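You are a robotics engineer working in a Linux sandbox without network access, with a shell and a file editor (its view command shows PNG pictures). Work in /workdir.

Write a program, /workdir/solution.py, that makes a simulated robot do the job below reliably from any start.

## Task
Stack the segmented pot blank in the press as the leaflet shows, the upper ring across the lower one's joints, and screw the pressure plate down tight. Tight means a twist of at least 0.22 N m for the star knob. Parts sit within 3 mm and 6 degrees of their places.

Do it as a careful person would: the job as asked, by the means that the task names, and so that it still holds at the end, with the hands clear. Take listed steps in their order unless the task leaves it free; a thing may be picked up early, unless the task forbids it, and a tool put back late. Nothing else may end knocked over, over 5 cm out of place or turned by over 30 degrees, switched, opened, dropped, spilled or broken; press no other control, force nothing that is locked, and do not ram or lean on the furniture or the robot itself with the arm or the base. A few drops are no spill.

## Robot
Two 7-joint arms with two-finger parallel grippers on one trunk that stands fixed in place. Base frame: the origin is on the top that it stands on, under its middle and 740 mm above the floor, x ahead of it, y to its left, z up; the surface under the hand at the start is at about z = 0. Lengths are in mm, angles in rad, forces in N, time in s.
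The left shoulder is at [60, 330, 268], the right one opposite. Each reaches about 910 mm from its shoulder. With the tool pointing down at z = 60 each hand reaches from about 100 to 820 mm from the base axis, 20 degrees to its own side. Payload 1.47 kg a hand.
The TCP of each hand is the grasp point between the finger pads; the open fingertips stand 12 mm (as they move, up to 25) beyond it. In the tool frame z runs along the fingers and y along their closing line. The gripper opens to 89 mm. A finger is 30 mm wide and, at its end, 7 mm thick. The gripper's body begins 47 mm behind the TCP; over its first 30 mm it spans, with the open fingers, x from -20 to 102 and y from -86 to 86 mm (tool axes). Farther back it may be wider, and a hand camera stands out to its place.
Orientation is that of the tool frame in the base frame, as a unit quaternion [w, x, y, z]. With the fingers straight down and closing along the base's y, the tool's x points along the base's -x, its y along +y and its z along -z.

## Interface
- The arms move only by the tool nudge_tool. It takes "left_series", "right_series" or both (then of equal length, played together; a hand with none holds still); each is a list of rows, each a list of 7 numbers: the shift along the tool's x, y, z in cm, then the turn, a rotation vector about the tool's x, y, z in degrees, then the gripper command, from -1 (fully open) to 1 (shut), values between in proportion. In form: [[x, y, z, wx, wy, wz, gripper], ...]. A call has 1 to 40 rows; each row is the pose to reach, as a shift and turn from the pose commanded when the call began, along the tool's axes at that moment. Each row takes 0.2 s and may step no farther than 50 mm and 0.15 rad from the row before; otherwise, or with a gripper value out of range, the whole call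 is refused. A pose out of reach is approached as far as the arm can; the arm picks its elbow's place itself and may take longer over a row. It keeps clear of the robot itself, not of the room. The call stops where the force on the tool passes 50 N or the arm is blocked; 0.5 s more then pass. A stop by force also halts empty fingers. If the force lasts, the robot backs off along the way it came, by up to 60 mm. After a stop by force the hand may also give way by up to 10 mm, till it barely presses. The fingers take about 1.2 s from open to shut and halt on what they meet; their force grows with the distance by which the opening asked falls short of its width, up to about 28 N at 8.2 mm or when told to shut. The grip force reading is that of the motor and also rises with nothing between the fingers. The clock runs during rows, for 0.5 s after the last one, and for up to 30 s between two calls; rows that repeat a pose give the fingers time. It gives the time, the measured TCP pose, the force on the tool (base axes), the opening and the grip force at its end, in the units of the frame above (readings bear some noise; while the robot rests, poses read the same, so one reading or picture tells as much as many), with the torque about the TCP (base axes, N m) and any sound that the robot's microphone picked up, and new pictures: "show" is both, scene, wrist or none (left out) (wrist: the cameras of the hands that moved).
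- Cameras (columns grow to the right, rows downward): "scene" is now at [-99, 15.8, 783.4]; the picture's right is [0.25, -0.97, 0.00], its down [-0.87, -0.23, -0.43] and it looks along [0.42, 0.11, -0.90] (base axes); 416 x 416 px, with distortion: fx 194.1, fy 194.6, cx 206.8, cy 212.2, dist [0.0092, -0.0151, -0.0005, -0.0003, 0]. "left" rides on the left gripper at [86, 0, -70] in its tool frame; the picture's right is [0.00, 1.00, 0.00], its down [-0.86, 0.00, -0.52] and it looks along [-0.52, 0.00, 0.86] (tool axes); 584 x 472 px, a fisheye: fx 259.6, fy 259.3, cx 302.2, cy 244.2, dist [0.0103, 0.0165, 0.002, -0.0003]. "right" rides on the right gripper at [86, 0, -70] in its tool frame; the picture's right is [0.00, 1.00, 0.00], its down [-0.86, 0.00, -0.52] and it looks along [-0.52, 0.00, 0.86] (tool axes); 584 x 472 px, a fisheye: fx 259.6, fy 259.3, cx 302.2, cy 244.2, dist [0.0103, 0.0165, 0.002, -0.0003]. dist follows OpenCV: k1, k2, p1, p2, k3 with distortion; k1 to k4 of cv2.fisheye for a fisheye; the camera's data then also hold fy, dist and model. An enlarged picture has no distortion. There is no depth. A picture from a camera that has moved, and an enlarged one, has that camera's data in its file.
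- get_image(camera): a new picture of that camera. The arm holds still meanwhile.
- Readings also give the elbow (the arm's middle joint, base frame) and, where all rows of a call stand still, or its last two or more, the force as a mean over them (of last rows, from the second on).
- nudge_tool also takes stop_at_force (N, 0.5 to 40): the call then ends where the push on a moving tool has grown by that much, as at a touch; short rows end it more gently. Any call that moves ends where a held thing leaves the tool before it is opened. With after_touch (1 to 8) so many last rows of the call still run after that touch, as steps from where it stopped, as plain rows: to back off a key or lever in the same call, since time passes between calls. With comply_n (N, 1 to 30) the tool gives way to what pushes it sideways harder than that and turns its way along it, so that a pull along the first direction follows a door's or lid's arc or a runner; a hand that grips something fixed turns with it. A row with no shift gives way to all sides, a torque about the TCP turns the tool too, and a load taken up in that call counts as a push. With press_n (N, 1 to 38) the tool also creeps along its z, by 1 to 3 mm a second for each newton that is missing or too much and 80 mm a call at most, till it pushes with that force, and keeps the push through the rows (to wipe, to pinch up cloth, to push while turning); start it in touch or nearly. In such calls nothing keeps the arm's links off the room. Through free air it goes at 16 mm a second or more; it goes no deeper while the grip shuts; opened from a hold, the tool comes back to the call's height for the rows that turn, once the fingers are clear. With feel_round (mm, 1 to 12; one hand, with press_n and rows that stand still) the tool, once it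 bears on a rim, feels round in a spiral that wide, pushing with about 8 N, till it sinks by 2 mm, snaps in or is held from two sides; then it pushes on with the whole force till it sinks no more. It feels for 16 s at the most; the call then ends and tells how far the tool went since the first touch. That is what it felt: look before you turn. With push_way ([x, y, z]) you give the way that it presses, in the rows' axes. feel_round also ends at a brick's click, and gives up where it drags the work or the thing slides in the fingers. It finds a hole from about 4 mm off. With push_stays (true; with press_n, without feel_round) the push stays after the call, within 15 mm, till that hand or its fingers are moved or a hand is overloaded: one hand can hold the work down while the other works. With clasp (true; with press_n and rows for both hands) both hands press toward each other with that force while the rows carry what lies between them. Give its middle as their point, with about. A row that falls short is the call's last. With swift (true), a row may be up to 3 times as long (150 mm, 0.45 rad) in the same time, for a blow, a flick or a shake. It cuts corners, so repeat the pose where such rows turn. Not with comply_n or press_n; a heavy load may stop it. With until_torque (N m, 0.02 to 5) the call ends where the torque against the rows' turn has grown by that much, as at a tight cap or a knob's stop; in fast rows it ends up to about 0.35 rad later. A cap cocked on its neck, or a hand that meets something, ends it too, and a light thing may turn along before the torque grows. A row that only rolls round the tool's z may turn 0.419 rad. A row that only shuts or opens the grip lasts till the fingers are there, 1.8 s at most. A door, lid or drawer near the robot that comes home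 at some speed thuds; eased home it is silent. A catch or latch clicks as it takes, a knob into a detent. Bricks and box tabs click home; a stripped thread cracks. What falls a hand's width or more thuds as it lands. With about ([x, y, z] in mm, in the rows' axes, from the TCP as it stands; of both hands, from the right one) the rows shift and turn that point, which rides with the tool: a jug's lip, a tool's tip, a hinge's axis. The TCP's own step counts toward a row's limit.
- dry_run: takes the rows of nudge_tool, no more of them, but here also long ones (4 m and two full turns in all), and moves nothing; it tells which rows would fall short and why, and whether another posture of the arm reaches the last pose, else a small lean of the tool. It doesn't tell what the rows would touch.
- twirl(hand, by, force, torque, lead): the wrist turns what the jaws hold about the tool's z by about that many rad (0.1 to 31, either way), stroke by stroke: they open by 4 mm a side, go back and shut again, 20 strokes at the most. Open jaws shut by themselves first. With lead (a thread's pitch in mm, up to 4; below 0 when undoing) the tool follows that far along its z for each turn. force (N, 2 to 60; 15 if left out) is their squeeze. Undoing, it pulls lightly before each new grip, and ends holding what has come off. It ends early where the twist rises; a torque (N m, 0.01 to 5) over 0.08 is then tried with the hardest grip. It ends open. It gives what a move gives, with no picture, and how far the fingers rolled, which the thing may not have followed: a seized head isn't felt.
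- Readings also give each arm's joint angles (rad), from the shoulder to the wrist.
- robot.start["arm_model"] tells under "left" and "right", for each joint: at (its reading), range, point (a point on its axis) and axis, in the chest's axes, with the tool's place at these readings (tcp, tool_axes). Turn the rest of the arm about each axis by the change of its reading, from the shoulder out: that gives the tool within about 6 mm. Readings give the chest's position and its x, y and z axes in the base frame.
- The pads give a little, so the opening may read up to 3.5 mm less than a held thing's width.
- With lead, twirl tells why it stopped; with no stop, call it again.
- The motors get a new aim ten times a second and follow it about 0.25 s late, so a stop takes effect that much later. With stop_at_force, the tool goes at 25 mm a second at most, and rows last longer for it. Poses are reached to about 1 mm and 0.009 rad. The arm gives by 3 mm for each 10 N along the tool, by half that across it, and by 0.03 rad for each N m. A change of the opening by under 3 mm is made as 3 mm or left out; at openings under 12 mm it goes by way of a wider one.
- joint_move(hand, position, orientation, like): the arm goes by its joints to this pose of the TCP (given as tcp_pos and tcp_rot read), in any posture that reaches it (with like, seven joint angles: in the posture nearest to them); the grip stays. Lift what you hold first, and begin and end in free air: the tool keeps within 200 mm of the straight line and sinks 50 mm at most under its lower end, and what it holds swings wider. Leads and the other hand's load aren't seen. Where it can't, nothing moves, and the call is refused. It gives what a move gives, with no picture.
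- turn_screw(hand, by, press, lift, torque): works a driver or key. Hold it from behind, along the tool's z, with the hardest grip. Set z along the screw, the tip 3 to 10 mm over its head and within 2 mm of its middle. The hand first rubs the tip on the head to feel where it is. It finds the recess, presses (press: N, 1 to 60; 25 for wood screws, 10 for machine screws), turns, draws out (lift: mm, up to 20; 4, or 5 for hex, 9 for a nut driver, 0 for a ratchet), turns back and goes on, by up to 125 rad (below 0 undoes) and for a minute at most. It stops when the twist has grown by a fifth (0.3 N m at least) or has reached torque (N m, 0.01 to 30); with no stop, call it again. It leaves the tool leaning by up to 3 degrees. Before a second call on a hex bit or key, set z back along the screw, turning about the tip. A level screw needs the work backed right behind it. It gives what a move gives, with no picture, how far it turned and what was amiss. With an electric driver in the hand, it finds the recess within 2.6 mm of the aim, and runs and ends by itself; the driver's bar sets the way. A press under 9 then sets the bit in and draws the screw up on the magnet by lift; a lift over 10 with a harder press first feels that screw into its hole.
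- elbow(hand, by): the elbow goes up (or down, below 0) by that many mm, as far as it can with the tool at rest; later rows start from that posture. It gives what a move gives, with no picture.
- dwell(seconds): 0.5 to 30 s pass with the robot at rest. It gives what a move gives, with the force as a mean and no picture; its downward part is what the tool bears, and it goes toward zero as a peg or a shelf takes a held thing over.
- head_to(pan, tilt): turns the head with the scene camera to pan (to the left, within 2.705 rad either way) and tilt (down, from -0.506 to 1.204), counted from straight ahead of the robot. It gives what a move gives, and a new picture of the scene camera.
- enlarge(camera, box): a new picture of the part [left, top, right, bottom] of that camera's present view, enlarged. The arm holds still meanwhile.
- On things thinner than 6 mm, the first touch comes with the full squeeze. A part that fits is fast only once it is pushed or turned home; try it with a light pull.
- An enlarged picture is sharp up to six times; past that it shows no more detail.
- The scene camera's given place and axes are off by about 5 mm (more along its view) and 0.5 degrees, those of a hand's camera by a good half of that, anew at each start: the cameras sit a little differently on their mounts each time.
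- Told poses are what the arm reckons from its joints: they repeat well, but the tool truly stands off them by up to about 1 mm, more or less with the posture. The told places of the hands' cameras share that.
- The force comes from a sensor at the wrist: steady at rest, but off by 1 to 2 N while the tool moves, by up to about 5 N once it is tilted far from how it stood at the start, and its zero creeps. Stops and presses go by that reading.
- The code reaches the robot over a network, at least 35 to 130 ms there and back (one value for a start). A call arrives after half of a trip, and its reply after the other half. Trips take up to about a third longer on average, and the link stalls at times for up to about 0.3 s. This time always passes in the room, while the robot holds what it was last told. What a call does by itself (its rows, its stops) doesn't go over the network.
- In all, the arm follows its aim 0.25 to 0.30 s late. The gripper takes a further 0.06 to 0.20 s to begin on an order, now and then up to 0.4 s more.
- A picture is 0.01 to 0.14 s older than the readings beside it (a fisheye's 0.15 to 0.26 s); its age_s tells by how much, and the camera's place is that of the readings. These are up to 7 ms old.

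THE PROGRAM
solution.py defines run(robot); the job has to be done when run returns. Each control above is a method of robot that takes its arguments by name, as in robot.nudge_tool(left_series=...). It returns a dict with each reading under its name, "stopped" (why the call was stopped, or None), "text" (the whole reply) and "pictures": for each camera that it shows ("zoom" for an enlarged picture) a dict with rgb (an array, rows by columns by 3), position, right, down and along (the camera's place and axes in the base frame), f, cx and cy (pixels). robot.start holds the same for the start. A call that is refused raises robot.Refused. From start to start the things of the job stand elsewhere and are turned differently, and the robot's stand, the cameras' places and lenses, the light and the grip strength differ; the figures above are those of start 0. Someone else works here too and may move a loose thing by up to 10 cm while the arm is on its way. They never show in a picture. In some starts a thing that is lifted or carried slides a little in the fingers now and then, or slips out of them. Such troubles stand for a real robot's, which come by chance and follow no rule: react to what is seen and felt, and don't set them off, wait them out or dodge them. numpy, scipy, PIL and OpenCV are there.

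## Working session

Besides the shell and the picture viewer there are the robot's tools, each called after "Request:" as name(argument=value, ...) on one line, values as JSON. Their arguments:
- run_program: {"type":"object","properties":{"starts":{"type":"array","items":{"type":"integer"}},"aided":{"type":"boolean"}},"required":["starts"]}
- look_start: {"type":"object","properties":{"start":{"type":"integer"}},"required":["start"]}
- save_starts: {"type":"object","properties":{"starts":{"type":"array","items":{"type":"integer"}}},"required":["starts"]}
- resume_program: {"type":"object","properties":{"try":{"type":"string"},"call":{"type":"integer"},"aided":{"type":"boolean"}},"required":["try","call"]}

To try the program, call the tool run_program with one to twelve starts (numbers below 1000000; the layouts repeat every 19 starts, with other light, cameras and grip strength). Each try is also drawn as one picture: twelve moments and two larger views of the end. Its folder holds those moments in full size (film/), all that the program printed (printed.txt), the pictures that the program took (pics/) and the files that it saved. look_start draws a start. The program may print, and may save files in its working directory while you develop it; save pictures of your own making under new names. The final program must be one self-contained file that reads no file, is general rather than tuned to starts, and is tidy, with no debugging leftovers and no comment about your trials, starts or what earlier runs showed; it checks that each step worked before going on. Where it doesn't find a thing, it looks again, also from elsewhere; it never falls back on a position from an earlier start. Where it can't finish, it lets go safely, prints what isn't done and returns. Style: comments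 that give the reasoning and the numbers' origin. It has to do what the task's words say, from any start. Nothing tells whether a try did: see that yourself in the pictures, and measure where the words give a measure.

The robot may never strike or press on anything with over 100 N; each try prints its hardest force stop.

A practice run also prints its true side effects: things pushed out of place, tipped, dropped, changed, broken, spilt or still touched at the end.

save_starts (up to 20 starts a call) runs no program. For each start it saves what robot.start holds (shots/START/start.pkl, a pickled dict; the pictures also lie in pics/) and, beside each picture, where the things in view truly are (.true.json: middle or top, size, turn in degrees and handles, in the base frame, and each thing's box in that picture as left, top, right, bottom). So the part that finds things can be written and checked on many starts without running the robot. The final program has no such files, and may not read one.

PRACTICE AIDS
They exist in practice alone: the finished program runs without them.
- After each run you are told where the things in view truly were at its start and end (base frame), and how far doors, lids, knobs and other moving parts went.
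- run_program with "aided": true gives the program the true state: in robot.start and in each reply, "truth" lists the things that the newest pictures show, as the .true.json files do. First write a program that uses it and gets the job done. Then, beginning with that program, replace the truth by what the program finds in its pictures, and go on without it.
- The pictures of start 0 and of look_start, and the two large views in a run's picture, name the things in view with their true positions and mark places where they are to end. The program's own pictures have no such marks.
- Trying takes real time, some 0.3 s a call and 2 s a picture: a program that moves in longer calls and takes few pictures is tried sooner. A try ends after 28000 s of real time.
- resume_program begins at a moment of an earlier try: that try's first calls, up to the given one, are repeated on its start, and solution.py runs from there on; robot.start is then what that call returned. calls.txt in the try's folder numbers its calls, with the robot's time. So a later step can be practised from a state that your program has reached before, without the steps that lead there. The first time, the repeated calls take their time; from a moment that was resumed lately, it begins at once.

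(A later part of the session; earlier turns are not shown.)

```bash
cd /workdir && wc -l src/*.py && cat src/10_geometry.py src/15_shapes.py
```

```text
  155 src/10_geometry.py
   94 src/15_shapes.py
  342 src/20_vision.py
  133 src/30_arm.py
  253 src/40_motion.py
  150 src/50_plan.py
  156 src/60_bench.py
  381 src/70_job.py
 1664 total
"""Stacks the segmented pot blank in the press and screws the pressure plate down.

Lengths are in mm, angles in rad, forces in N, all in the base frame unless said otherwise.
"""
from functools import cached_property
from itertools import product

import cv2
import numpy as np
from scipy.spatial.transform import Rotation

# ------------------------------------------------------------------------------------------------
# The kit, as measured in close pictures from several sides
# ------------------------------------------------------------------------------------------------
SEG_LENGTH, SEG_WIDTH, SEG_HEIGHT = 71.0, 24.0, 22.0
RING_RADIUS = 50.0                      # from the rod to a segment's middle, and to a label's
LABEL_SIZE = (14.0, 36.0)
BOARD_HALF, BOARD_TOP = 95.0, 18.0
FENCE_HEIGHT = 4.0                      # the sloped walls of the channel that takes the lower ring
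ROD_RADIUS, ROD_TOP, ROD_PITCH = 5.0, 108.0, 1.5
PLATE_RADIUS, PLATE_THICK, HUB_RADIUS, HUB_TOP, PLATE_BORE = 66.0, 12.0, 20.0, 32.0, 5.4
KNOB_HEIGHT, KNOB_WIDTH = 24.0, 44.0
LEAFLET_HALF, LEAFLET_DEPTH, LEAFLET_TOP, LEAFLET_LEAN = 210.0, 193.0, 265.0, 0.47

# The leaflet: pairs go in this order on their labels, then in the same order on top, where each
# wood lies 30 degrees anticlockwise (from above) of its lower self, across a joint.
WOODS = ("walnut", "maple", "padauk")
UPPER_TURN = np.radians(30)

HANDS = ("left", "right")
UP = np.array([0.0, 0.0, 1.0])


class Trouble(Exception):
    """A step went wrong; it may be tried again."""


class Slipped(Trouble):
    def __init__(self, pick):
        super().__init__(f"the {pick.part.name} slipped out of the fingers")
        self.pick = pick


class Unreachable(Trouble):
    """An arm could not get to a pose; another grip or the other arm may do."""


# ------------------------------------------------------------------------------------------------
# Geometry
# ------------------------------------------------------------------------------------------------
def turn(vector):
    return Rotation.from_rotvec(vector).as_matrix()


def turn_z(angle):
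    return turn([0.0, 0.0, angle])


def turn_between(a, b):
    """The rotation vector that takes the axes a to the axes b, given along a."""
    return Rotation.from_matrix(a.T @ b).as_rotvec()


def wrap(angle, period=2 * np.pi):
    return (angle + period / 2) % period - period / 2


def heading(angle):
    return np.array([np.cos(angle), np.sin(angle), 0.0])


def azimuth(vector):
    return np.arctan2(vector[1], vector[0])


def norm(vectors):
    return np.linalg.norm(vectors, axis=-1)


def unit(vectors):
    return vectors / (norm(vectors)[..., None] + 1e-12)


def pose(place=(0.0, 0.0, 0.0), axes=np.eye(3)):
    matrix = np.eye(4)
    matrix[:3, :3], matrix[:3, 3] = axes, place
    return matrix


def level_pose(x, y, z, yaw):
    return pose((x, y, z), turn_z(yaw))


def shifted(matrix, by):
    return pose(by) @ matrix


def inverse(matrix):
    return np.linalg.inv(matrix)


def apply(matrix, points):
    return np.asarray(points, float) @ matrix[:3, :3].T + matrix[:3, 3]


def tool_axes(camera_side, lean=0.0):
    """Fingers down, the camera towards that azimuth, the body leaning to the camera's side."""
    return turn_z(camera_side) @ np.diag([1.0, -1.0, -1.0]) @ turn([0.0, -lean, 0.0])


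def rectangle(x0, x1, y0, y1):
    return np.array([[x0, y0], [x1, y0], [x1, y1], [x0, y1]], float)


def circle(radius, corners=36):
    angles = np.arange(corners) * 2 * np.pi / corners
    return np.c_[radius * np.cos(angles), radius * np.sin(angles)]


def at_height(outline, z):
    return np.c_[outline, np.full(len(outline), z)]


class Prism:
    """A convex, anticlockwise outline drawn out from one height to another, set at a pose."""

    def __init__(self, outline, bottom, top, frame=np.eye(4)):
        self.outline, self.bottom, self.top, self.frame = outline, bottom, top, frame
        sides = np.roll(outline, -1, axis=0) - outline
        normals = unit(np.c_[sides[:, 1], -sides[:, 0]])
        self.normals = np.vstack([at_height(normals, 0.0), UP, -UP])
        self.offsets = np.r_[(normals * outline).sum(1), top, -bottom]

    def moved(self, frame):
        return Prism(self.outline, self.bottom, self.top, frame @ self.frame)

    def corners(self):
        return apply(self.frame, np.vstack([at_height(self.outline, z) for z in (self.bottom, self.top)]))

    def distance(self, points):
        """Distance from the nearest face's plane: exact over a face, too small past an edge."""
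        return (apply(inverse(self.frame), points) @ self.normals.T - self.offsets).max(-1)

    def hides(self, eye, points, shrink):
        """Whether the lines of sight from the eye to the points pass through the shrunk prism."""
        back = inverse(self.frame)
        eye, points = apply(back, eye), apply(back, points)
        rates = (points - eye) @ self.normals.T
        rates[np.abs(rates) < 1e-9] = 1e-9
        crossings = (self.offsets - shrink - self.normals @ eye) / rates
        enter = np.where(rates < 0, crossings, 0.0).max(1)
        leave = np.where(rates > 0, crossings, 1.0).min(1)
        return np.maximum(enter, 0.0) < np.minimum(leave, 1.0)


# ------------------------------------------------------------------------------------------------
# The shapes of the things
# ------------------------------------------------------------------------------------------------
BEVEL = 0.8     # the wood's edges are eased: its outline shows this far from the top and the bottom


def straight_edges(outline, z, spacing):
    """Rows of a point and a direction along the outline's sides, sparing the corners."""
    corners = at_height(outline, z)
    rows = []
    for a, b in zip(corners, np.roll(corners, -1, axis=0)):
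        length = norm(b - a)
        steps = np.linspace(2.5, length - 2.5, int(length / spacing) + 1)
        rows.append(np.c_[a + steps[:, None] * unit(b - a), np.tile(unit(b - a), (len(steps), 1))])
    return np.vstack(rows)


def round_edges(outline, z):
    return np.c_[at_height(outline, z), at_height(unit(np.roll(outline, -1, 0) - np.roll(outline, 1, 0)), 0.0)]


def six_lobes(radius, swing, corners):
    return circle(1.0, corners) * (radius + swing * np.cos(np.arange(corners) * 12 * np.pi / corners))[:, None]


class Shape:
    """A thing in its own frame: its bulk, its clear edges, and the turn after which it repeats."""

    def __init__(self, solids, edges, period, rests=(np.eye(4),)):
        self.solids, self.edges, self.period, self.rests = solids, np.vstack(edges), period, rests

    def at(self, frame):
        return [solid.moved(frame) for solid in self.solids]


# A segment lies along its x with the long side towards -y. One that fell may rest on a side.
SHORT_HALF = SEG_LENGTH / 2 - SEG_WIDTH * np.tan(np.pi / 6)
TRAPEZOID = np.array([[-SEG_LENGTH / 2, -SEG_WIDTH / 2], [SEG_LENGTH / 2, -SEG_WIDTH / 2],
                      [SHORT_HALF, SEG_WIDTH / 2], [-SHORT_HALF, SEG_WIDTH / 2]])
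SEGMENT = Shape(
    [Prism(TRAPEZOID, 0, SEG_HEIGHT)],
    [straight_edges(TRAPEZOID, z, 2.5) for z in (BEVEL, SEG_HEIGHT - BEVEL)], 2 * np.pi,
    [np.eye(4)] + [pose((0, side * SEG_HEIGHT / 2, SEG_WIDTH / 2), turn([side * np.pi / 2, 0, 0])) for side in (1, -1)])

PLATE = Shape(
    [Prism(circle(PLATE_RADIUS), 0, PLATE_THICK), Prism(circle(HUB_RADIUS, 24), PLATE_THICK, HUB_TOP)],
    [round_edges(circle(PLATE_RADIUS, 72), z) for z in (BEVEL, PLATE_THICK - BEVEL)]
    + [round_edges(circle(HUB_RADIUS, 36), HUB_TOP - BEVEL), round_edges(circle(PLATE_BORE, 18), HUB_TOP)], 0.01)

# The knob's top has a chamfer of 2 mm; its dark bore is its clearest mark.
KNOB = Shape(
    [Prism(circle(23, 6), 0, KNOB_HEIGHT - 2), Prism(circle(21, 6), KNOB_HEIGHT - 2, KNOB_HEIGHT)],
    [round_edges(six_lobes(21.9, 1.15, 48), KNOB_HEIGHT - 2), round_edges(six_lobes(5.8, 0.3, 24), KNOB_HEIGHT)],
    np.pi / 3)

# The press's frame lies on the bench under the rod, with x towards a walnut label.
BOARD_OUTLINE = rectangle(-BOARD_HALF, BOARD_HALF, -BOARD_HALF, BOARD_HALF)
LABEL_EDGES = straight_edges(rectangle(-0.5, 0.5, -0.5, 0.5) * LABEL_SIZE + [RING_RADIUS, 0], BOARD_TOP, 6)
PRESS = Shape(
    [Prism(BOARD_OUTLINE, 0, BOARD_TOP), Prism(circle(ROD_RADIUS, 12), BOARD_TOP, ROD_TOP)],
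    [straight_edges(BOARD_OUTLINE * (1 - 0.4 / BOARD_HALF), BOARD_TOP - 1.2, 6),
     round_edges(circle(ROD_RADIUS - 1, 16), ROD_TOP)]
    + [LABEL_EDGES @ np.kron(np.eye(2), turn_z(i * np.pi / 3).T) for i in range(6)], np.pi / 2)

# The leaflet is a tent of card; its frame lies at the middle of the front foot, with x to the back.
SIDEWAYS = pose(axes=np.array([[0, 0, 1], [1, 0, 0], [0, 1, 0]]))       # draws an outline in y and z out along x
LEAFLET = Prism(np.array([[-LEAFLET_DEPTH, 0], [0, 0], [-LEAFLET_TOP * np.tan(LEAFLET_LEAN), LEAFLET_TOP],
                          [-LEAFLET_DEPTH, LEAFLET_TOP]]), -LEAFLET_HALF, LEAFLET_HALF,
                pose(axes=turn_z(np.pi / 2)) @ SIDEWAYS)


class Part:
    """A loose part: its name (a wood, plate or knob), where it was last seen, and how well."""

    def __init__(self, name, frame, doubt=0.0):
        self.name, self.frame, self.doubt = name, frame, doubt
        self.shape = {"plate": PLATE, "knob": KNOB}.get(name, SEGMENT)
        self.failed = set()         # the ways to take it that came to nothing where it now lies

    @property
    def middle(self):
        return apply(self.frame, UP * self.shape.solids[-1].top / 2)

    @property
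    def flat(self):
        return self.frame[2, 2] > 0.9

    def solids(self):
        return self.shape.at(self.frame)

    def overlaps(self, other):
        """Whether the two would lie in each other, so that they are one thing seen twice."""
        reach = max(PLATE_RADIUS if part.shape is PLATE else SEG_WIDTH for part in (self, other))
        return norm(self.middle - other.middle) < reach - 2
```

```bash
cd /workdir && cat src/20_vision.py
```

```text
# ------------------------------------------------------------------------------------------------
# Seeing
# ------------------------------------------------------------------------------------------------
# A colour is told by three logs of ratios to the green bench's, which takes out the camera's cast
# and the light: red over green, blue over green, and green alone. Shade moves the last one most,
# so it counts less.
COLOURS = {"walnut": (0.41, -0.04, -0.2), "maple": (0.32, -0.16, 0.7), "padauk": (0.87, -0.06, -0.25),
           "plate": (0.38, -0.26, 0.4), "knob": (0.19, 0.1, -0.4)}
COLOUR_WEIGHTS = np.array([1.0, 1.0, 0.3])
LEVEL_SPREADS = (5, 5, 1e-3, 1e-5, 1e-5, 0.1)       # for fit_edges: a thing that lies flat at a known height
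SEARCH_STEPS = np.array([1.2, 1.2, 1.2, 0.035, 0.035, 0.035])
FIELD_OF_VIEW = 1.0         # the fisheye's picture fades out this far off its axis


def project(lens, frame, points):
    """Pixels of points for a camera at this frame, by the lens data that come with a picture."""
    local = (np.asarray(points, float) - frame[:3, 3]) @ frame[:3, :3]
    flat = local[..., :2]
    if lens.get("model") == "fisheye":
        off_axis = norm(flat) + 1e-9
        angle = np.arctan2(off_axis, local[..., 2])
        flat = flat * (angle * np.polyval([*lens["dist"][::-1], 1], angle ** 2) / off_axis)[..., None]
    else:
        flat = flat / np.maximum(local[..., 2:], 1.0)
    return flat * [lens["f"], lens.get("fy", lens["f"])] + [lens["cx"], lens["cy"]]


def hand_solids(tcp, opening):
    """What of the hand stands in its camera's view, with 1.5 mm to spare."""
    tip = tip_length(opening) + 1.5
    inner = opening / 2 - 1.5
    finger = Prism(np.array([[inner, -60], [inner + 35, -60], [inner + 10, tip], [inner, tip]]), -16.5, 16.5, SIDEWAYS)
    body = Prism(rectangle(-20, 36, -70, 70), -130, -45)
    return [solid.moved(tcp) for solid in (finger, finger.moved(level_pose(0, 0, 0, np.pi)), body)]


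class View:
    """A picture from a hand's camera, with where that camera truly was."""

    def __init__(self, picture, mount, hand):
        axes = Rotation.from_matrix(np.c_[picture["right"], picture["down"], picture["along"]]).as_matrix()
        self.lens, self.told, self.mount, self.hand = picture, pose(picture["position"], axes), mount, hand
        self.smooth = cv2.GaussianBlur(picture["rgb"].astype(np.float32), (0, 0), 1.0)
        self.roots = np.sqrt(self.smooth)       # has about the same grain in the dark as in the light

    @property
    def frame(self):
        return self.told @ self.mount

    @property
    def eye(self):
        return self.frame[:3, 3]

    def pixels(self, points):
        return project(self.lens, self.frame, points)

    def sample(self, image, points):
        pixels = self.pixels(points).astype(np.float32)
        flat = pixels.reshape(len(pixels), -1, 2)
        values = cv2.remap(image, flat[..., 0], flat[..., 1], cv2.INTER_LINEAR, borderMode=cv2.BORDER_REPLICATE)
        return values.reshape(pixels.shape[:-1] + image.shape[2:])

    def point_at(self, pixel, z):
        """Where the line of sight through a fisheye's pixel meets that height."""
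        lens = self.lens
        flat = (pixel - [lens["cx"], lens["cy"]]) / [lens["f"], lens["fy"]]
        angle = norm(flat)
        for _ in range(4):
            angle = norm(flat) / np.polyval([*lens["dist"][::-1], 1], min(angle, 1.5) ** 2)
        ray = self.frame[:3, :3] @ np.r_[unit(flat) * np.sin(angle), np.cos(angle)]
        return self.eye + ray * (z - self.eye[2]) / min(ray[2], -1e-3)

    def shows(self, points, solids=()):
        pixels, size = self.pixels(points), self.smooth.shape[1::-1]
        shown = ((pixels > 3) & (pixels < np.subtract(size, 4))).all(1)
        shown &= unit(points - self.eye) @ self.frame[:3, 2] > np.cos(FIELD_OF_VIEW)
        for solid in [*self.hand, *solids]:
            shown &= ~solid.hides(self.eye, points, BEVEL + 0.1)
        return shown

    @cached_property
    def colours(self):
        """The picture as ratios to the bench, which is the least red of all that is lit."""
        red, green, blue = np.moveaxis(np.log(self.smooth + 4), 2, 0)
        logs = np.dstack([red - green, blue - green, green])
        lit = logs[green > np.log(30)]
        return logs - np.median(lit[lit[:, 0] < np.percentile(lit[:, 0], 6) + 0.1], axis=0)

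    def cover(self, solids, margin):
        """A mask of the pixels that the solids take up, widened by that many pixels."""
        mask = np.zeros(self.smooth.shape[:2], np.uint8)
        for solid in solids:
            corners = solid.corners()
            between = np.linspace(corners, np.roll(corners, 1, axis=0), 8).reshape(-1, 3)   # lines bend in a fisheye
            if (unit(between - self.eye) @ self.frame[:3, 2]).min() > -0.3:
                hull = cv2.convexHull(np.round(self.pixels(between)).astype(np.int32))
                cv2.fillConvexPoly(mask, hull, 1)
                cv2.polylines(mask, [hull], True, 1, 2 * margin + 1)
        return mask > 0

    def edges_in_sight(self, shape, frame, solids):
        return shape.edges[self.shows(apply(frame, shape.edges[:, :3]), [*shape.at(frame), *solids])]

    def contrasts(self, edges, frames):
        """For each of many frames of a shape, the step in colour across each of these edges."""
        turned = np.swapaxes(frames[:, :3, :3], 1, 2)
        points = edges[:, :3] @ turned + frames[:, None, :3, 3]
        sights = points - self.eye
        half = unit(np.cross(sights, edges[:, 3:] @ turned)) * norm(sights)[..., None] / self.lens["f"]
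        return norm(self.sample(self.roots, points + half) - self.sample(self.roots, points - half))

    def edge_planes(self, points, directions, reach):
        """Looks for an edge within reach across each point; gives its plane of sight and contrast."""
        across = unit(np.cross(points - self.eye, directions))
        pixel = norm(points - self.eye) / self.lens["f"]            # in mm, at each point
        reach = np.maximum(reach, 2 * pixel)
        steps = np.linspace(-1, 1, 2 * int(np.clip((reach / pixel).max() * 1.5, 4, 30)) + 1)
        offsets = reach[:, None] * steps
        line = points[:, None] + offsets[..., None] * across[:, None]
        half = (across * pixel[:, None])[:, None]
        jumps = sum(self.sample(self.roots, place + half) - self.sample(self.roots, place - half)
                    for place in (line + 0.8 * i * directions[:, None] for i in (-1, 0, 1))) / 3
        jumps = norm(jumps)
        best = np.clip((jumps * np.exp(-0.5 * steps ** 2)).argmax(1), 1, len(steps) - 2)
        rows = np.arange(len(points))
        before, peak, after = (jumps[rows, best + i] for i in (-1, 0, 1))
        between = np.clip(0.5 * (before - after) / np.minimum(before - 2 * peak + after, -1e-6), -1, 1)
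        found = points + (offsets[rows, best] + between * reach * (steps[1] - steps[0]))[:, None] * across
        return unit(np.cross(found - self.eye, directions)), np.where(peak >= np.maximum(before, after), peak, 0.0)


def fit_edges(views, shape, guess, spreads, reaches, solids=(), mount_spreads=(1e-6,) * 6):
    """Moves a shape until its edges lie on those in the pictures.

    The spreads tell how far the guess may be off, along and about its own axes; with those of the
    mount, the camera's seat on the hand is fitted too. The edges are looked for within each of the
    reaches in turn. Gives the frame, and the share of the edges in sight that were found in place.
    """
    frame, moved, share = guess, np.zeros(12), 0.0
    stiffness = np.diag(1 / np.r_[spreads, mount_spreads] ** 2)
    for reach in reaches:
        sights, in_sight = [], 0
        for view in views:
            edges = view.edges_in_sight(shape, frame, solids)
            in_sight += len(edges)
            if len(edges):
                normals, contrast = view.edge_planes(apply(frame, edges[:, :3]), edges[:, 3:] @ frame[:3, :3].T, reach)
                clear = contrast > 0.2          # a few times the grain
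                sights.append((view, edges[clear, :3], normals[clear] @ view.frame[:3, :3]))
        if sum(len(points) for _, points, _ in sights) < 12:
            return frame, 0.0
        for _ in range(5):
            errors, rates = [], []
            for view, points, normals in sights:
                to_camera = inverse(view.frame) @ frame
                seen, own_normals = apply(to_camera, points), normals @ to_camera[:3, :3]
                errors.append((seen * normals).sum(1))
                rates.append(np.c_[own_normals, np.cross(points, own_normals), -normals, np.cross(normals, seen)])
            errors, rates = np.concatenate(errors), np.vstack(rates)
            # Wrong edges count less and less; neighbouring points err alike, hence the 1 mm each.
            weighed = rates.T / (1 + (errors / (0.3 * reach)) ** 2)
            step = -np.linalg.solve(weighed @ rates + stiffness, weighed @ errors + stiffness @ moved)
            moved += step
            frame = frame @ pose(step[:3], turn(step[3:6]))
            for view in views:
                view.mount = view.mount @ pose(step[6:9], turn(step[9:]))
        share = (np.abs(errors) < 0.8).sum() / in_sight
    return frame, share


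def locate(views, shape, guess, spreads, solids=()):
    """Finds a shape within three spreads of a guess; gives its frame and how clearly it shows.

    Among other wood an edge is easily taken for its neighbour, so whole frames are compared, 1.2 mm
    apart at a segment's end. The clarity is how many times more contrast the best one's edges have
    than the usual one's: about 1.2 by chance, 2 for a thing among other wood, 3 on the bench.
    """
    counts = (3 * np.array(spreads) / SEARCH_STEPS).astype(int)
    moves = np.array(list(product(*(range(-count, count + 1) for count in counts)))) * SEARCH_STEPS
    frames = np.tile(np.eye(4), (len(moves), 1, 1))
    frames[:, :3, :3], frames[:, :3, 3] = turn(moves[:, 3:]), moves[:, :3]
    frames = guess @ frames
    sights = [(view, view.edges_in_sight(shape, guess, solids)) for view in views]
    if sum(len(edges) for _, edges in sights) < 12:
        return guess, 0.0
    scores = np.sqrt(np.hstack([view.contrasts(edges, frames) for view, edges in sights if len(edges)])).mean(1)
    scores /= np.median(scores)
    best = np.argmax(scores - 0.03 * ((moves / spreads) ** 2).sum(1))
    return fit_edges(views, shape, frames[best], np.minimum(spreads, SEARCH_STEPS), (2, 1.5), solids)[0], scores[best]


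def blobs(mask):
    """The outlines, in pixels, of the mask's patches that are about convex."""
    mask = cv2.morphologyEx(mask.astype(np.uint8), cv2.MORPH_OPEN, np.ones((3, 3), np.uint8))
    for contour in cv2.findContours(mask, cv2.RETR_EXTERNAL, cv2.CHAIN_APPROX_SIMPLE)[0]:
        if cv2.contourArea(contour) > max(40, 0.7 * cv2.contourArea(cv2.convexHull(contour))):
            yield contour[:, 0].astype(float)


def match_outline(view, outline, shape, floor=0.0):
    """The frame at which a shape best makes that outline, and the misfit in mm.

    Two convex outlines are compared by how far they reach in each direction. A shift and an even
    swelling, which blur makes, are taken out of the difference; the rest is the misfit.
    """
    ways = circle(1.0, 24)
    basis = np.c_[ways, np.ones(len(ways))]
    spans = (outline @ ways.T).max(0) + 0.5
    centre = np.linalg.lstsq(basis, spans, rcond=None)[0][:2]
    half_height = shape.solids[0].top / 2
    middle = view.point_at(centre, floor + half_height)
    pixel = norm(middle - view.eye) / view.lens["f"]
    corners = np.vstack([solid.corners() for solid in shape.solids if solid.top < ROD_TOP])
    frames = np.array([level_pose(*middle[:2], floor, yaw) @ rest
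                       for rest in shape.rests for yaw in np.arange(0, shape.period, np.radians(3))])
    placed = np.einsum("njk,ck->ncj", frames[:, :3, :3], corners) + frames[:, None, :3, 3]
    differences = spans - (view.pixels(placed) @ ways.T).max(1)
    fits = differences @ np.linalg.pinv(basis).T
    fits[:, 2] = np.clip(fits[:, 2], -0.5, 1.5)
    misfits = np.sqrt(((differences - fits @ basis.T) ** 2).mean(1)) * pixel
    misfits *= np.where(frames[:, 2, 2] > 0.9, 1.0, 1.3)        # lying flat is much the likeliest
    best = misfits.argmin()
    return shifted(frames[best], view.point_at(centre + fits[best, :2], middle[2]) - middle), misfits[best]


def is_wood(colours):
    red, blue, _ = np.moveaxis(colours, -1, 0)
    return (red > 0.2) & (blue < 0.4 * red - 0.08)      # warm: white and grey things have more blue


def is_bench(colours):
    return np.abs(colours[..., 0]) < 0.1


def colour_name(colour, names):
    return min(names, key=lambda name: norm((colour - COLOURS[name]) * COLOUR_WEIGHTS))


def top_colour(view, part, solids=()):
    """The colour where the middle of a part's upper face should be; None if that is out of sight."""
    x, y = np.meshgrid(np.linspace(-16, 16, 9), (-5, 0, 5))
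    points = part.middle + np.outer(x, part.frame[:3, 0]) + np.outer(y, np.cross(UP, part.frame[:3, 0]))
    points[:, 2] += part.shape.solids[-1].top / 2
    points = points[view.shows(points, solids)]
    return np.median(view.sample(view.colours, points), axis=0) if len(points) > 8 else None


def find_parts(view, hidden):
    """The loose parts that a whole fisheye picture shows on the bench, outside the hidden solids."""
    red, blue, green = np.moveaxis(view.colours, 2, 0)
    free = ~view.cover(hidden, 1)
    wood, bright = is_wood(view.colours), green > 0.2
    grey = red + blue + 0.25 * np.clip(-green, 0, 0.6) > 0.2
    # Parts that touch make one patch, so each colour is tried by itself as well. Glare bleaches
    # maple and lightens the knob, so wider masks follow the narrow ones.
    tries = [(wood, PLATE), (wood & bright, PLATE), (wood, SEGMENT), (wood & (red > 0.6), SEGMENT),
             (wood & (red < 0.6) & ~bright, SEGMENT), (wood & bright, SEGMENT), (red > 0.15, SEGMENT),
             (grey & ~wood & (green < -0.05), KNOB), (grey & ~wood & (green < 0.4), KNOB)]
    parts = []
    for mask, shape in tries:
        for outline in blobs(mask & free):
            frame, misfit = match_outline(view, outline, shape)
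            pixel = norm(frame[:3, 3] - view.eye) / view.lens["f"]
            corners = shape.solids[0].moved(frame).corners()
            if misfit > 1.3 + 0.7 * pixel or pixel > 3 or view.shows(corners).mean() < 0.75:
                continue
            name = "plate" if shape is PLATE else "knob"
            if shape is SEGMENT:
                colour = top_colour(view, Part(WOODS[0], frame))
                name = None if colour is None or colour[1] > 0.05 else colour_name(colour, WOODS)     # not white
            part = Part(name, frame, misfit + pixel)
            if name and not any(part.overlaps(other) for other in parts):
                parts.append(part)
    return parts


def find_pattern(views, region, z, is_thing, regions, yaws):
    """Where on a level plane a thing meets the bench as a pattern says, and how well (up to 1).

    The pattern is a function of x and y in the thing's frame that gives the region that has to
    show the thing and the region that has to show the bench.
    """
    cell = 3.0
    xs, ys = np.arange(*region[:2], cell), np.arange(*region[2:], cell)
    points = np.dstack([*np.meshgrid(xs, ys), np.full((len(ys), len(xs)), z)])
    votes = np.zeros(points.shape[:2])
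    for view in views:
        colours = view.sample(view.colours, points)
        near = unit(view.eye - points)[..., 2] > 0.5        # flat sights are coarse and often blocked
        votes += (1.0 * is_thing(colours) - is_bench(colours)) * near * view.shows(
            points.reshape(-1, 3)).reshape(votes.shape)
    x, y = np.meshgrid(np.arange(-45, 46) * cell, np.arange(-85, 86) * cell)
    found = []
    for yaw in np.radians(yaws):
        thing, bench = regions(x * np.cos(yaw) + y * np.sin(yaw), y * np.cos(yaw) - x * np.sin(yaw))
        kernel = (1.0 * thing - bench) / (thing.sum() + bench.sum())
        scores = cv2.filter2D(np.clip(votes, -1, 1), -1, kernel, borderType=cv2.BORDER_CONSTANT)
        found.append((level_pose(*points.reshape(-1, 3)[scores.argmax(), :2], 0, yaw), scores.max()))
    return max(found, key=lambda entry: entry[1])


def find_press(views):
    """The press's frame: the board by its outline, then its quarter turn by the labels' colours."""
    def rim(x, y):
        out = np.maximum(np.abs(x), np.abs(y)) - BOARD_HALF
        return (out < 0) & (out > -15), (out > 0) & (out < 15)

    frame, score = find_pattern(views, (50, 700, -750, 750), BOARD_TOP, is_wood, rim, np.arange(-45, 45, 3))
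    if score < 0.4:
        return None
    corners = PRESS.solids[0].moved(frame).corners()
    view = max(views, key=lambda view: view.shows(corners).mean() - norm(view.eye - frame[:3, 3]) / 1000)
    frame = fit_edges([view], PRESS, frame, LEVEL_SPREADS, (8, 5))[0]
    spots = np.array([[apply(level_pose(0, 0, BOARD_TOP, i * np.pi / 3), (RING_RADIUS + x, y, 0))
                       for x in (-4, 4) for y in (-12, -4, 4, 12)] for i in range(6)])
    turns = [frame @ level_pose(0, 0, 0, quarter * np.pi / 2) for quarter in range(4)]
    misfits = [norm((np.median(view.sample(view.colours, apply(turned, spots)), axis=1)
                     - [COLOURS[wood] for wood in WOODS * 2]) * COLOUR_WEIGHTS).mean() for turned in turns]
    return turns[np.argmin(misfits)] if min(misfits) < 0.25 else None


def find_leaflet(views, press):
    """The leaflet's frame, by the line behind the press where the green bench turns into paper."""
    def is_paper(colours):
        return (colours > (0.1, -0.04, 0.0)).all(-1)

    def foot(x, y):
        margin = (x > 0) & (x < 8)          # the blank strip under the drawings
        beside = np.abs(y) - LEAFLET_HALF
        return margin & (beside < 0), (x < 0) & (x > -8) & (beside < 0) | margin & (beside > 0) & (beside < 40)

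    x, y = press[:2, 3]
    frame, score = find_pattern(views, (x + 90, x + 340, y - 450, y + 450), 0, is_paper, foot, np.arange(-10, 11))
    return frame if score > 0.5 else None


def find_wall(views, leaflet):
    """The x up to which there is no wall: as far back as the leaflet stands or the bench shows."""
    x, y = np.meshgrid(np.arange(0, 300, 3.0) + LEAFLET_DEPTH, np.arange(-600, 600, 10.0))
    points = leaflet[:3, 3] + np.c_[x.ravel(), y.ravel(), np.zeros(x.size)]
    bench = np.any([is_bench(view.sample(view.colours, points)) & view.shows(points) for view in views], axis=0)
    return leaflet[0, 3] + x[0, np.argmin(bench.reshape(x.shape).sum(0) > 15)]      # 15 points are 150 mm
```

```bash
cd /workdir && cat src/30_arm.py src/40_motion.py
```

```text
# ------------------------------------------------------------------------------------------------
# The arm's kinematics and its bulk
# ------------------------------------------------------------------------------------------------
# Balls that cover the links, read off pictures of the arm: the link's number, the middle (from the
# shoulder, with all joints at zero and the arm upright) and the radius. The left arm is the
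# mirror image.
LINK_BALLS = np.array([
    (0, 0, 0, -262, 62), (0, -65, 0, -240, 35), (0, 0, 0, -215, 48), (0, 0, 0, -175, 48),
    (0, 0, 0, -135, 48), (0, 0, 0, -95, 48), (0, 0, 0, -55, 48),
    (1, 0, 0, 0, 50), (1, 0, 45, 0, 48),
    (2, 0, 92, 0, 46), (2, 0, 88, 55, 44), (2, 0, 68, 110, 48), (2, 0, 15, 150, 52),
    (3, 0, 0, 205, 45), (3, 20, 0, 255, 48), (3, 52, -10, 293, 48),
    (4, 52, -72, 293, 44), (4, 25, -68, 345, 42), (4, 0, -38, 400, 44), (4, -25, 0, 450, 42),
    (5, -25, 0, 500, 38), (5, -25, 0, 545, 36), (5, -25, 0, 590, 36), (5, -25, 0, 635, 40),
    (6, -25, 30, 635, 38), (6, -65, 25, 640, 40), (6, -101, 0, 640, 44), (6, -101, 0, 690, 42)], float)

# The same for the gripper, in the tool frame: its body, the camera with its shroud, and one
# finger with its linkage, whose y counts from the pad's face.
BODY_BALLS = np.array([
    (0, 0, -140, 42), (0, 14, -105, 39), (0, -14, -105, 39), (0, 30, -70, 23), (0, -30, -70, 23),
    (30, 25, -72, 25), (30, -25, -72, 25), (55, 0, -85, 34), (82, 0, -80, 24)], float)
FINGER_BALLS = np.array([
    (11, 4, 20, 5), (-11, 4, 20, 5), (0, 5, 19, 6), (0, 7, 5, 9), (0, 8, -15, 12), (0, 25, -33, 11),
    (0, 42, -45, 10)], float)


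def tip_length(opening):
    """How far the fingertips stand beyond the TCP: they swing on an arc, from 25 mm to 12 mm."""
    return 25 - 13 * ((opening - 14) / 75) ** 2


def hand_balls(opening):
    finger = FINGER_BALLS + [0, opening / 2, 0, 0] + np.outer(FINGER_BALLS[:, 2] > -20, [0, 0, tip_length(opening) - 25, 0])
    return np.vstack([BODY_BALLS, finger, finger * [1, -1, 1, 1]])


def ball_gaps(a, a_radii, b, b_radii):
    """The least gap between two sets of balls, for each of many postures."""
    squares = (a ** 2).sum(-1)[..., :, None] + (b ** 2).sum(-1)[..., None, :] - 2 * a @ np.swapaxes(b, -1, -2)
    return (np.sqrt(np.maximum(squares, 0.0)) - a_radii[:, None] - b_radii).min((-1, -2))


class Kinematics:
    """One arm's chain, worked out for many postures (rows of seven joint angles) at once."""

    def __init__(self, start, hand):
        model = start["arm_model"][hand]
        chest = pose(start["chest position"], np.array(start["chest axes"]).T)
        self.limits = np.array(model["range"])
        self.points = apply(chest, model["point"])
        self.axes = unit(np.array(model["axis"]) @ chest[:3, :3].T)
        self.shoulder = self.points[0].copy()
        self.sense = np.sign(self.axes[0, 2])       # the left arm's roll joints count the other way
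        # Refer everything to the posture with all joints at zero.
        to_zero = self.links(-np.array([model["at"]]))[0]
        self.tool = to_zero[7] @ chest @ pose(model["tcp"], Rotation.from_matrix(
            np.array(model["tool_axes"]).T).as_matrix())
        self.points = np.array([apply(link, point) for link, point in zip(to_zero, self.points)])
        self.axes = np.array([link[:3, :3] @ axis for link, axis in zip(to_zero, self.axes)])

    def links(self, postures):
        frames = np.tile(np.eye(4), (len(postures), 8, 1, 1))
        for i, (point, axis) in enumerate(zip(self.points, self.axes)):
            cross = np.cross(np.eye(3), axis)
            angles = postures[:, i, None, None]
            step = frames[:, i + 1]
            step[:, :3, :3] += np.sin(angles) * cross + (1 - np.cos(angles)) * (cross @ cross)
            step[:, :3, 3] = point - step[:, :3, :3] @ point
            frames[:, i + 1] = frames[:, i] @ step
        return frames

    def tool_poses(self, postures):
        return self.links(postures)[:, 7] @ self.tool

    def solve(self, goals, postures, rounds=30):
        """Damped least squares from the given postures; also tells which of them got there."""
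        postures = np.array(postures, float)
        goals = np.broadcast_to(goals, (len(postures), 4, 4))
        for _ in range(rounds):
            links = self.links(postures)
            tools = links[:, 7] @ self.tool
            axes = np.einsum("nijk,ik->nij", links[:, :7, :3, :3], self.axes)
            points = np.einsum("nijk,ik->nij", links[:, :7, :3, :3], self.points) + links[:, :7, :3, 3]
            twist = Rotation.from_matrix(goals[:, :3, :3] @ np.swapaxes(tools[:, :3, :3], 1, 2)).as_rotvec()
            errors = np.c_[(goals[:, :3, 3] - tools[:, :3, 3]) / 300, twist]    # 300 mm weigh as 1 rad
            if np.abs(errors).max() < 1e-4:
                break
            rates = np.concatenate([np.cross(axes, tools[:, None, :3, 3] - points) / 300, axes], axis=2)
            square = np.swapaxes(rates, 1, 2) @ rates + 1e-3 * np.eye(6)
            steps = (rates @ np.linalg.solve(square, errors[..., None]))[..., 0]
            postures += steps * np.minimum(1, 0.5 / (np.abs(steps).max(1, keepdims=True) + 1e-9))
            postures[:, ::2] = wrap(postures[:, ::2])
        return postures, (np.abs(errors).max(1) < 1e-3) & (self.slack(postures) > 0)

    def slack(self, postures):
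        """How far each posture is from its nearest joint limit."""
        return np.minimum(postures - self.limits[:, 0], self.limits[:, 1] - postures).min(-1)

    def seeds(self, goal):
        """Postures to search from: the elbow up or swung aside, the wrist plain or rolled over."""
        towards = azimuth(goal[:3, 3] - self.shoulder)
        wrist = towards - azimuth(goal[:3, 0])
        seeds = [(towards - swing, tip, swing, 2.0, roll, 0.9, wrist + roll)
                 for swing, tip in ((0, 0.1), (0.6, 0.6), (-0.6, 0.6), (1.2, 0.9), (-1.2, 0.9),
                                    (1.0, -0.6), (-1.0, -0.6))
                 for roll in (0, 1.2, -1.2, 2.5, -2.5)]
        seeds = np.array(seeds)
        seeds[:, ::2] = wrap(self.sense * seeds[:, ::2])
        return seeds

    def balls(self, postures, in_tool):
        """Middles and radii of the links' balls and then of those given in the tool frame."""
        links = self.links(postures)
        numbers = np.r_[LINK_BALLS[:, 0].astype(int), np.full(len(in_tool), 7)]
        middles = np.vstack([LINK_BALLS[:, 1:4] * [1, self.sense, 1] + self.shoulder,
                             apply(self.tool, in_tool[:, :3])])
        frames = links[:, numbers]
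        middles = np.einsum("nbjk,bk->nbj", frames[..., :3, :3], middles) + frames[..., :3, 3]
        return middles, np.r_[LINK_BALLS[:, 4], in_tool[:, 3]], numbers


# The head's mast: its foot, and the bar that leans back from there.
MAST_BALLS = np.array([(0, 0, 0, 45)] + [(15 - 0.265 * z, 0, 55 + z, 27) for z in range(0, 680, 35)], float)


def own_clearance(middles, radii, numbers):
    """The gap between the far end of an arm and its near end, for each posture."""
    gaps = [ball_gaps(middles[:, far], radii[far], middles[:, near], radii[near])
            for far, near in ((numbers >= 5, numbers <= 2), (numbers == 7, (numbers == 3) | (numbers == 4)),
                              (numbers == 4, numbers <= 1))]
    return np.min(gaps, axis=0)


# ------------------------------------------------------------------------------------------------
# Moving an arm
# ------------------------------------------------------------------------------------------------
FULL_OPENING = 88.8
TOUCH = 4.0         # twice what the force reading is off by while the tool moves
NO_LOAD = np.zeros((0, 4))
CAMERA_IN_TOOL = pose((86, 0, -70), np.array([[0, -0.8557, -0.5175], [1, 0, 0], [0, -0.5175, 0.8557]]))

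# Upper arm upright, shoulder housing turned backwards, forearm out to the arm's own side: the
# least in the way of the other arm, with the hand higher than anything on the bench.
PARKED = np.array([-2.5, 0.04, 1.3, 1.65, 0.0, 1.7, 0.0])


def camera_at(place, side, lean):
    """The tool's pose that puts its camera at this place."""
    tool = pose(axes=tool_axes(side, lean))
    return shifted(tool, place - (tool @ CAMERA_IN_TOOL)[:3, 3])


class Arm:
    """One arm: its readings, the pose that it was last told, and its ways to move."""

    def __init__(self, rig, hand):
        self.rig, self.hand = rig, hand
        self.kinematics = Kinematics(rig.robot.start, hand)
        self.read(rig.robot.start)
        self.aim = self.tcp.copy()
        self.asked_opening = FULL_OPENING
        self.load = NO_LOAD                 # balls, in the tool frame, that cover what it holds
        self.mount = np.eye(4)              # where its camera truly sits, from where it is told to
        self.press = None                   # the press as this arm sees it, its own small errors included
        self.parked = False
        self.lens = rig.robot.start["pictures"][hand]
        self.random = np.random.default_rng(0)

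    def read(self, reply):
        w, x, y, z = reply[self.hand + "_tcp_rot"]
        self.tcp = pose(reply[self.hand + "_tcp_pos"], Rotation.from_quat([x, y, z, w]).as_matrix())
        self.posture = np.array(reply[self.hand + "_joint angles"])
        self.opening = reply[self.hand + "_gripper_width"]
        self.force = np.array(reply[self.hand + "_ft_force"])

    @property
    def other(self):
        return self.rig.arms["left" if self.hand == "right" else "right"]

    # Room ---------------------------------------------------------------------------------------
    def clearances(self, postures, in_tool, solids, other_posture, pads=True):
        """For each posture, the gap to the robot itself and the gap to the things in the room."""
        middles, radii, numbers = self.kinematics.balls(postures, in_tool)
        others, other_radii, _ = self.other.kinematics.balls(other_posture[None], hand_balls(FULL_OPENING))
        moving = numbers >= 2
        to_robot = np.minimum(own_clearance(middles, radii, numbers), ball_gaps(
            middles[:, moving], radii[moving],
            np.vstack([others[0], MAST_BALLS[:, :3]]), np.r_[other_radii, MAST_BALLS[:, 3]]))
        counted = np.r_[LINK_BALLS[:, 0] >= 3, pads | (in_tool[:, 2] < -20)]
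        middles, radii = middles[:, counted], radii[counted]
        to_room = middles[..., 2].copy()
        for solid in solids:
            low = middles[..., 2] - radii < solid.corners()[:, 2].max() + 40
            to_room[low] = np.minimum(to_room[low], solid.distance(middles[low]))
        return to_robot, (to_room - radii).min(1)

    def postures_for(self, poses, opening, solids, pads=True):
        """The postures at the first pose from which the tool can go on through the other poses.

        They come as (cost, posture), cheapest first, with the other arm as it will be parked. The
        controller keeps some 20 mm from the robot's body, so the cost rises steeply as the gap
        between the balls shrinks towards that. The pads may be left out where they are meant to
        come close to things.
        """
        kinematics = self.kinematics
        postures = np.vstack([kinematics.seeds(poses[-1]), self.posture])
        costs = np.zeros(len(postures))
        parked = self.other.posture if self.other.parked else PARKED
        for number, goal in enumerate(poses[::-1]):
            solved, reached = kinematics.solve(goal, postures)
            if number:
                reached &= np.abs(solved - postures).max(1) < 1.0
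            postures, costs = solved[reached], costs[reached]
            if not len(postures):
                return []
            to_robot, to_room = self.clearances(postures, hand_balls(opening), solids, parked, pads)
            slack = kinematics.slack(postures)
            costs = np.maximum(costs, 0.25 * np.maximum(0, 45 - to_robot) + 0.1 * np.maximum(0, 25 - to_room)
                               + 20 * np.maximum(0, 0.25 - slack) + 5 * np.maximum(0, 0.7 - postures[:, 3]))
            fine = (to_robot > 8) & (to_room > 6) & (slack > 0.04)
            postures, costs = postures[fine], costs[fine]
            if not len(postures):
                return []
        # Plain postures are best: the elbow up, the wrist not rolled over.
        costs += 0.8 * np.abs(postures[:, 2]) + 0.6 * np.abs(postures[:, 4])
        return [(costs[i], postures[i]) for i in np.argsort(costs)]

    def gaps_now(self, postures):
        in_tool = np.vstack([hand_balls(self.opening), self.load])
        return self.clearances(postures, in_tool, self.rig.solids(), self.other.posture)

    # Long moves, by the joints --------------------------------------------------------------------
    def leg_is_clear(self, start, end, needed):
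        count = int(np.max(np.abs(end - start) * [30, 30, 20, 20, 10, 10, 6])) + 2   # steps of about 20 mm
        gaps = self.gaps_now(np.linspace(start, end, count))
        return all(gap.min() >= least for gap, least in zip(gaps, needed))

    def route(self, goal, direct):
        """Postures to pass through on a clear way to the goal: straight, or by one or two more."""
        start = self.posture
        needed = [min(want, gap.min() - 3) for want, gap in zip((28, 18), self.gaps_now(np.array([start, goal])))]
        if direct and self.leg_is_clear(start, goal, needed):
            return [goal]
        routes = []
        for rise in (50, 100, 160, 250):
            ends = np.array([start, goal, (start + goal) / 2])
            raised, reached = self.kinematics.solve(shifted(self.kinematics.tool_poses(ends), rise * UP), ends)
            routes += [[raised[i] for i in pick] for pick in ([0], [1], [2], [0, 1]) if reached[pick].all()]
        spread = 0.3 + 0.25 * np.abs(goal - start)
        for _ in range(150):
            ends = [start + (goal - start) * self.random.uniform(low, low + 0.5) for low in (0, 0.5)]
            routes.append([end + spread * self.random.normal(size=7) for end in ends][self.random.integers(2):])
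        routes = [route for route in routes if self.kinematics.slack(np.array(route)).min() > 0.1]
        routes.sort(key=lambda route: norm(np.diff([start, *route, goal], axis=0) * [3, 3, 2, 2, 1, 1, 0.3]).sum()
                    + 0.5 * len(route))
        for route in routes if direct else routes[self.random.integers(1, 6):]:
            stops = [start, *route, goal]
            if all(self.leg_is_clear(a, b, needed) for a, b in zip(stops, stops[1:])):
                return stops[1:]
        raise Unreachable(f"the {self.hand} arm finds no clear way")

    def joint_leg(self, posture, halvings=4):
        """One leg, in halves if the tool would stray too far for joint_move or the leg is refused."""
        path = self.kinematics.tool_poses(np.linspace(self.posture, posture, 12))
        places = path[:, :3, 3]
        strays = norm(places - np.linspace(places[0], places[-1], 12)).max()
        sinks = min(places[0, 2], places[-1, 2]) - places[:, 2].min()
        if strays < 130 and sinks < 30 or not halvings:
            x, y, z, w = Rotation.from_matrix(path[-1, :3, :3]).as_quat().tolist()
            try:
                reply = self.rig.call("joint_move", hand=self.hand, position=places[-1].tolist(),
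                                      orientation=[w, x, y, z], like=posture.tolist())
            except self.rig.robot.Refused as refusal:
                if not halvings or np.abs(posture - self.posture).max() < 0.4:
                    raise Unreachable(f"the {self.hand} arm may not go there ({refusal})") from refusal
            else:
                self.aim = self.tcp.copy() if reply["stopped"] else path[-1]
                if reply["stopped"]:
                    raise Trouble(f"the {self.hand} arm was stopped on its way ({reply['stopped']})")
                return
        self.joint_leg((self.posture + posture) / 2, halvings - 1)
        self.joint_leg(posture, halvings - 1)

    def follow_route(self, postures):
        """Goes to the first of these postures to which there is a way; each is tried twice."""
        self.parked = False
        for posture, direct in product(postures, (True, False)):
            try:
                for stop in self.route(posture, direct):
                    self.joint_leg(stop)
                return
            except Unreachable as caught:
                trouble = caught
        raise trouble

    def park(self):
        if not self.parked:
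            self.follow_route([PARKED, PARKED])
            self.parked = True
            debug("parked", self.hand, np.round(self.posture, 2).tolist())

    def travel(self, options):
        """Goes to the plainest of some (cost, posture) that is near at hand, the other arm parked."""
        if not options:
            raise Unreachable(f"the {self.hand} arm cannot reach a pose")
        unlike = []
        for _, posture in sorted(options, key=lambda option: option[0] + 0.3 * norm(option[1] - self.posture)):
            if all(norm(posture - other) > 0.6 for other in unlike):
                unlike.append(posture)
        self.other.park()
        self.follow_route(unlike[:3])

    def travel_to(self, goal):
        self.travel(self.postures_for([goal], self.opening, self.rig.solids()))

    # Short moves, along straight lines ------------------------------------------------------------
    def rows(self, goal, step):
        shift = self.aim[:3, :3].T @ (goal[:3, 3] - self.aim[:3, 3])
        twist = turn_between(self.aim[:3, :3], goal[:3, :3])
        count = int(max(norm(shift) / step, norm(twist) / 0.12)) + 1
        grip = 1 - 2 * self.asked_opening / FULL_OPENING
        return [[*(shift * share / 10).tolist(), *np.degrees(twist * share).tolist(), grip]
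                for share in np.linspace(0, 1, min(count, 39) + 1)[1:]]

    def can_move(self, goal):
        reply = self.rig.robot.dry_run(**{self.hand + "_series": self.rows(goal, 30)})
        return "fall short" not in reply["text"]

    def move(self, goal, guard=None, step=30.0, **options):
        """Goes straight to the goal, or to a touch of that many N; tells whether it was stopped."""
        if guard:
            options["stop_at_force"] = guard
        reply = self.rig.call("nudge_tool", show="none", **{self.hand + "_series": self.rows(goal, step)}, **options)
        lost = reply["stopped"] or norm(self.tcp[:3, 3] - goal[:3, 3]) > 4
        # A stop leaves the commanded pose where the tool got to. The commanded axes are known
        # better than they read, unless the stop came in the middle of a turn.
        turned = norm(turn_between(self.tcp[:3, :3], goal[:3, :3])) > 0.02
        self.aim = pose(self.tcp[:3, 3], (self.tcp if turned else goal)[:3, :3]) if lost else goal.copy()
        return bool(lost)

    def shift(self, by, **options):
        return self.move(shifted(self.aim, by), **options)

    def feel(self, goal, step):
        """Goes to the goal unless something is in the way; tells whether something was.

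        A jerk of the arm can pass for a touch, so a touch counts when it comes again at one spot.
        """
        for _ in range(5):
            before = self.tcp[:3, 3]
            if not self.move(goal, guard=TOUCH, step=step):
                return False
            if norm(self.tcp[:3, 3] - before) < 1.5:
                break
        return True

    def settle(self, place, **options):
        """Takes out the joints' dead band (about 0.5 mm at the tool) with small level moves."""
        for _ in range(3):
            error = (place - self.tcp[:3, 3]) * [1, 1, 0]
            if norm(error) < 0.4 or self.shift(0.8 * error, **options):
                break

    def set_opening(self, opening):
        if opening != self.asked_opening:
            self.asked_opening = opening
            self.move(self.aim)

    # Seeing ---------------------------------------------------------------------------------------
    def look(self, points=None):
        """A picture from the hand's camera: all of its view, or enlarged round the given points."""
        self.rig.call("dwell", seconds=0.5)     # a picture is up to 0.26 s old, and the arm follows late
        if points is None:
            picture = self.rig.robot.get_image(camera=self.hand)["pictures"][self.hand]
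        else:
            pixels = project(self.lens, self.tcp @ CAMERA_IN_TOOL, points)
            height, width = self.lens["rgb"].shape[:2]
            low = np.clip(pixels.min(0), 0, [width - 40, height - 40])
            high = np.clip(pixels.max(0), low + 40, [width, height])
            picture = self.rig.robot.enlarge(camera=self.hand, box=[int(v) for v in (*low, *high)])["pictures"]["zoom"]
        return self.view(picture)

    def view(self, picture):
        return View(picture, self.mount, hand_solids(self.tcp, self.opening))
```

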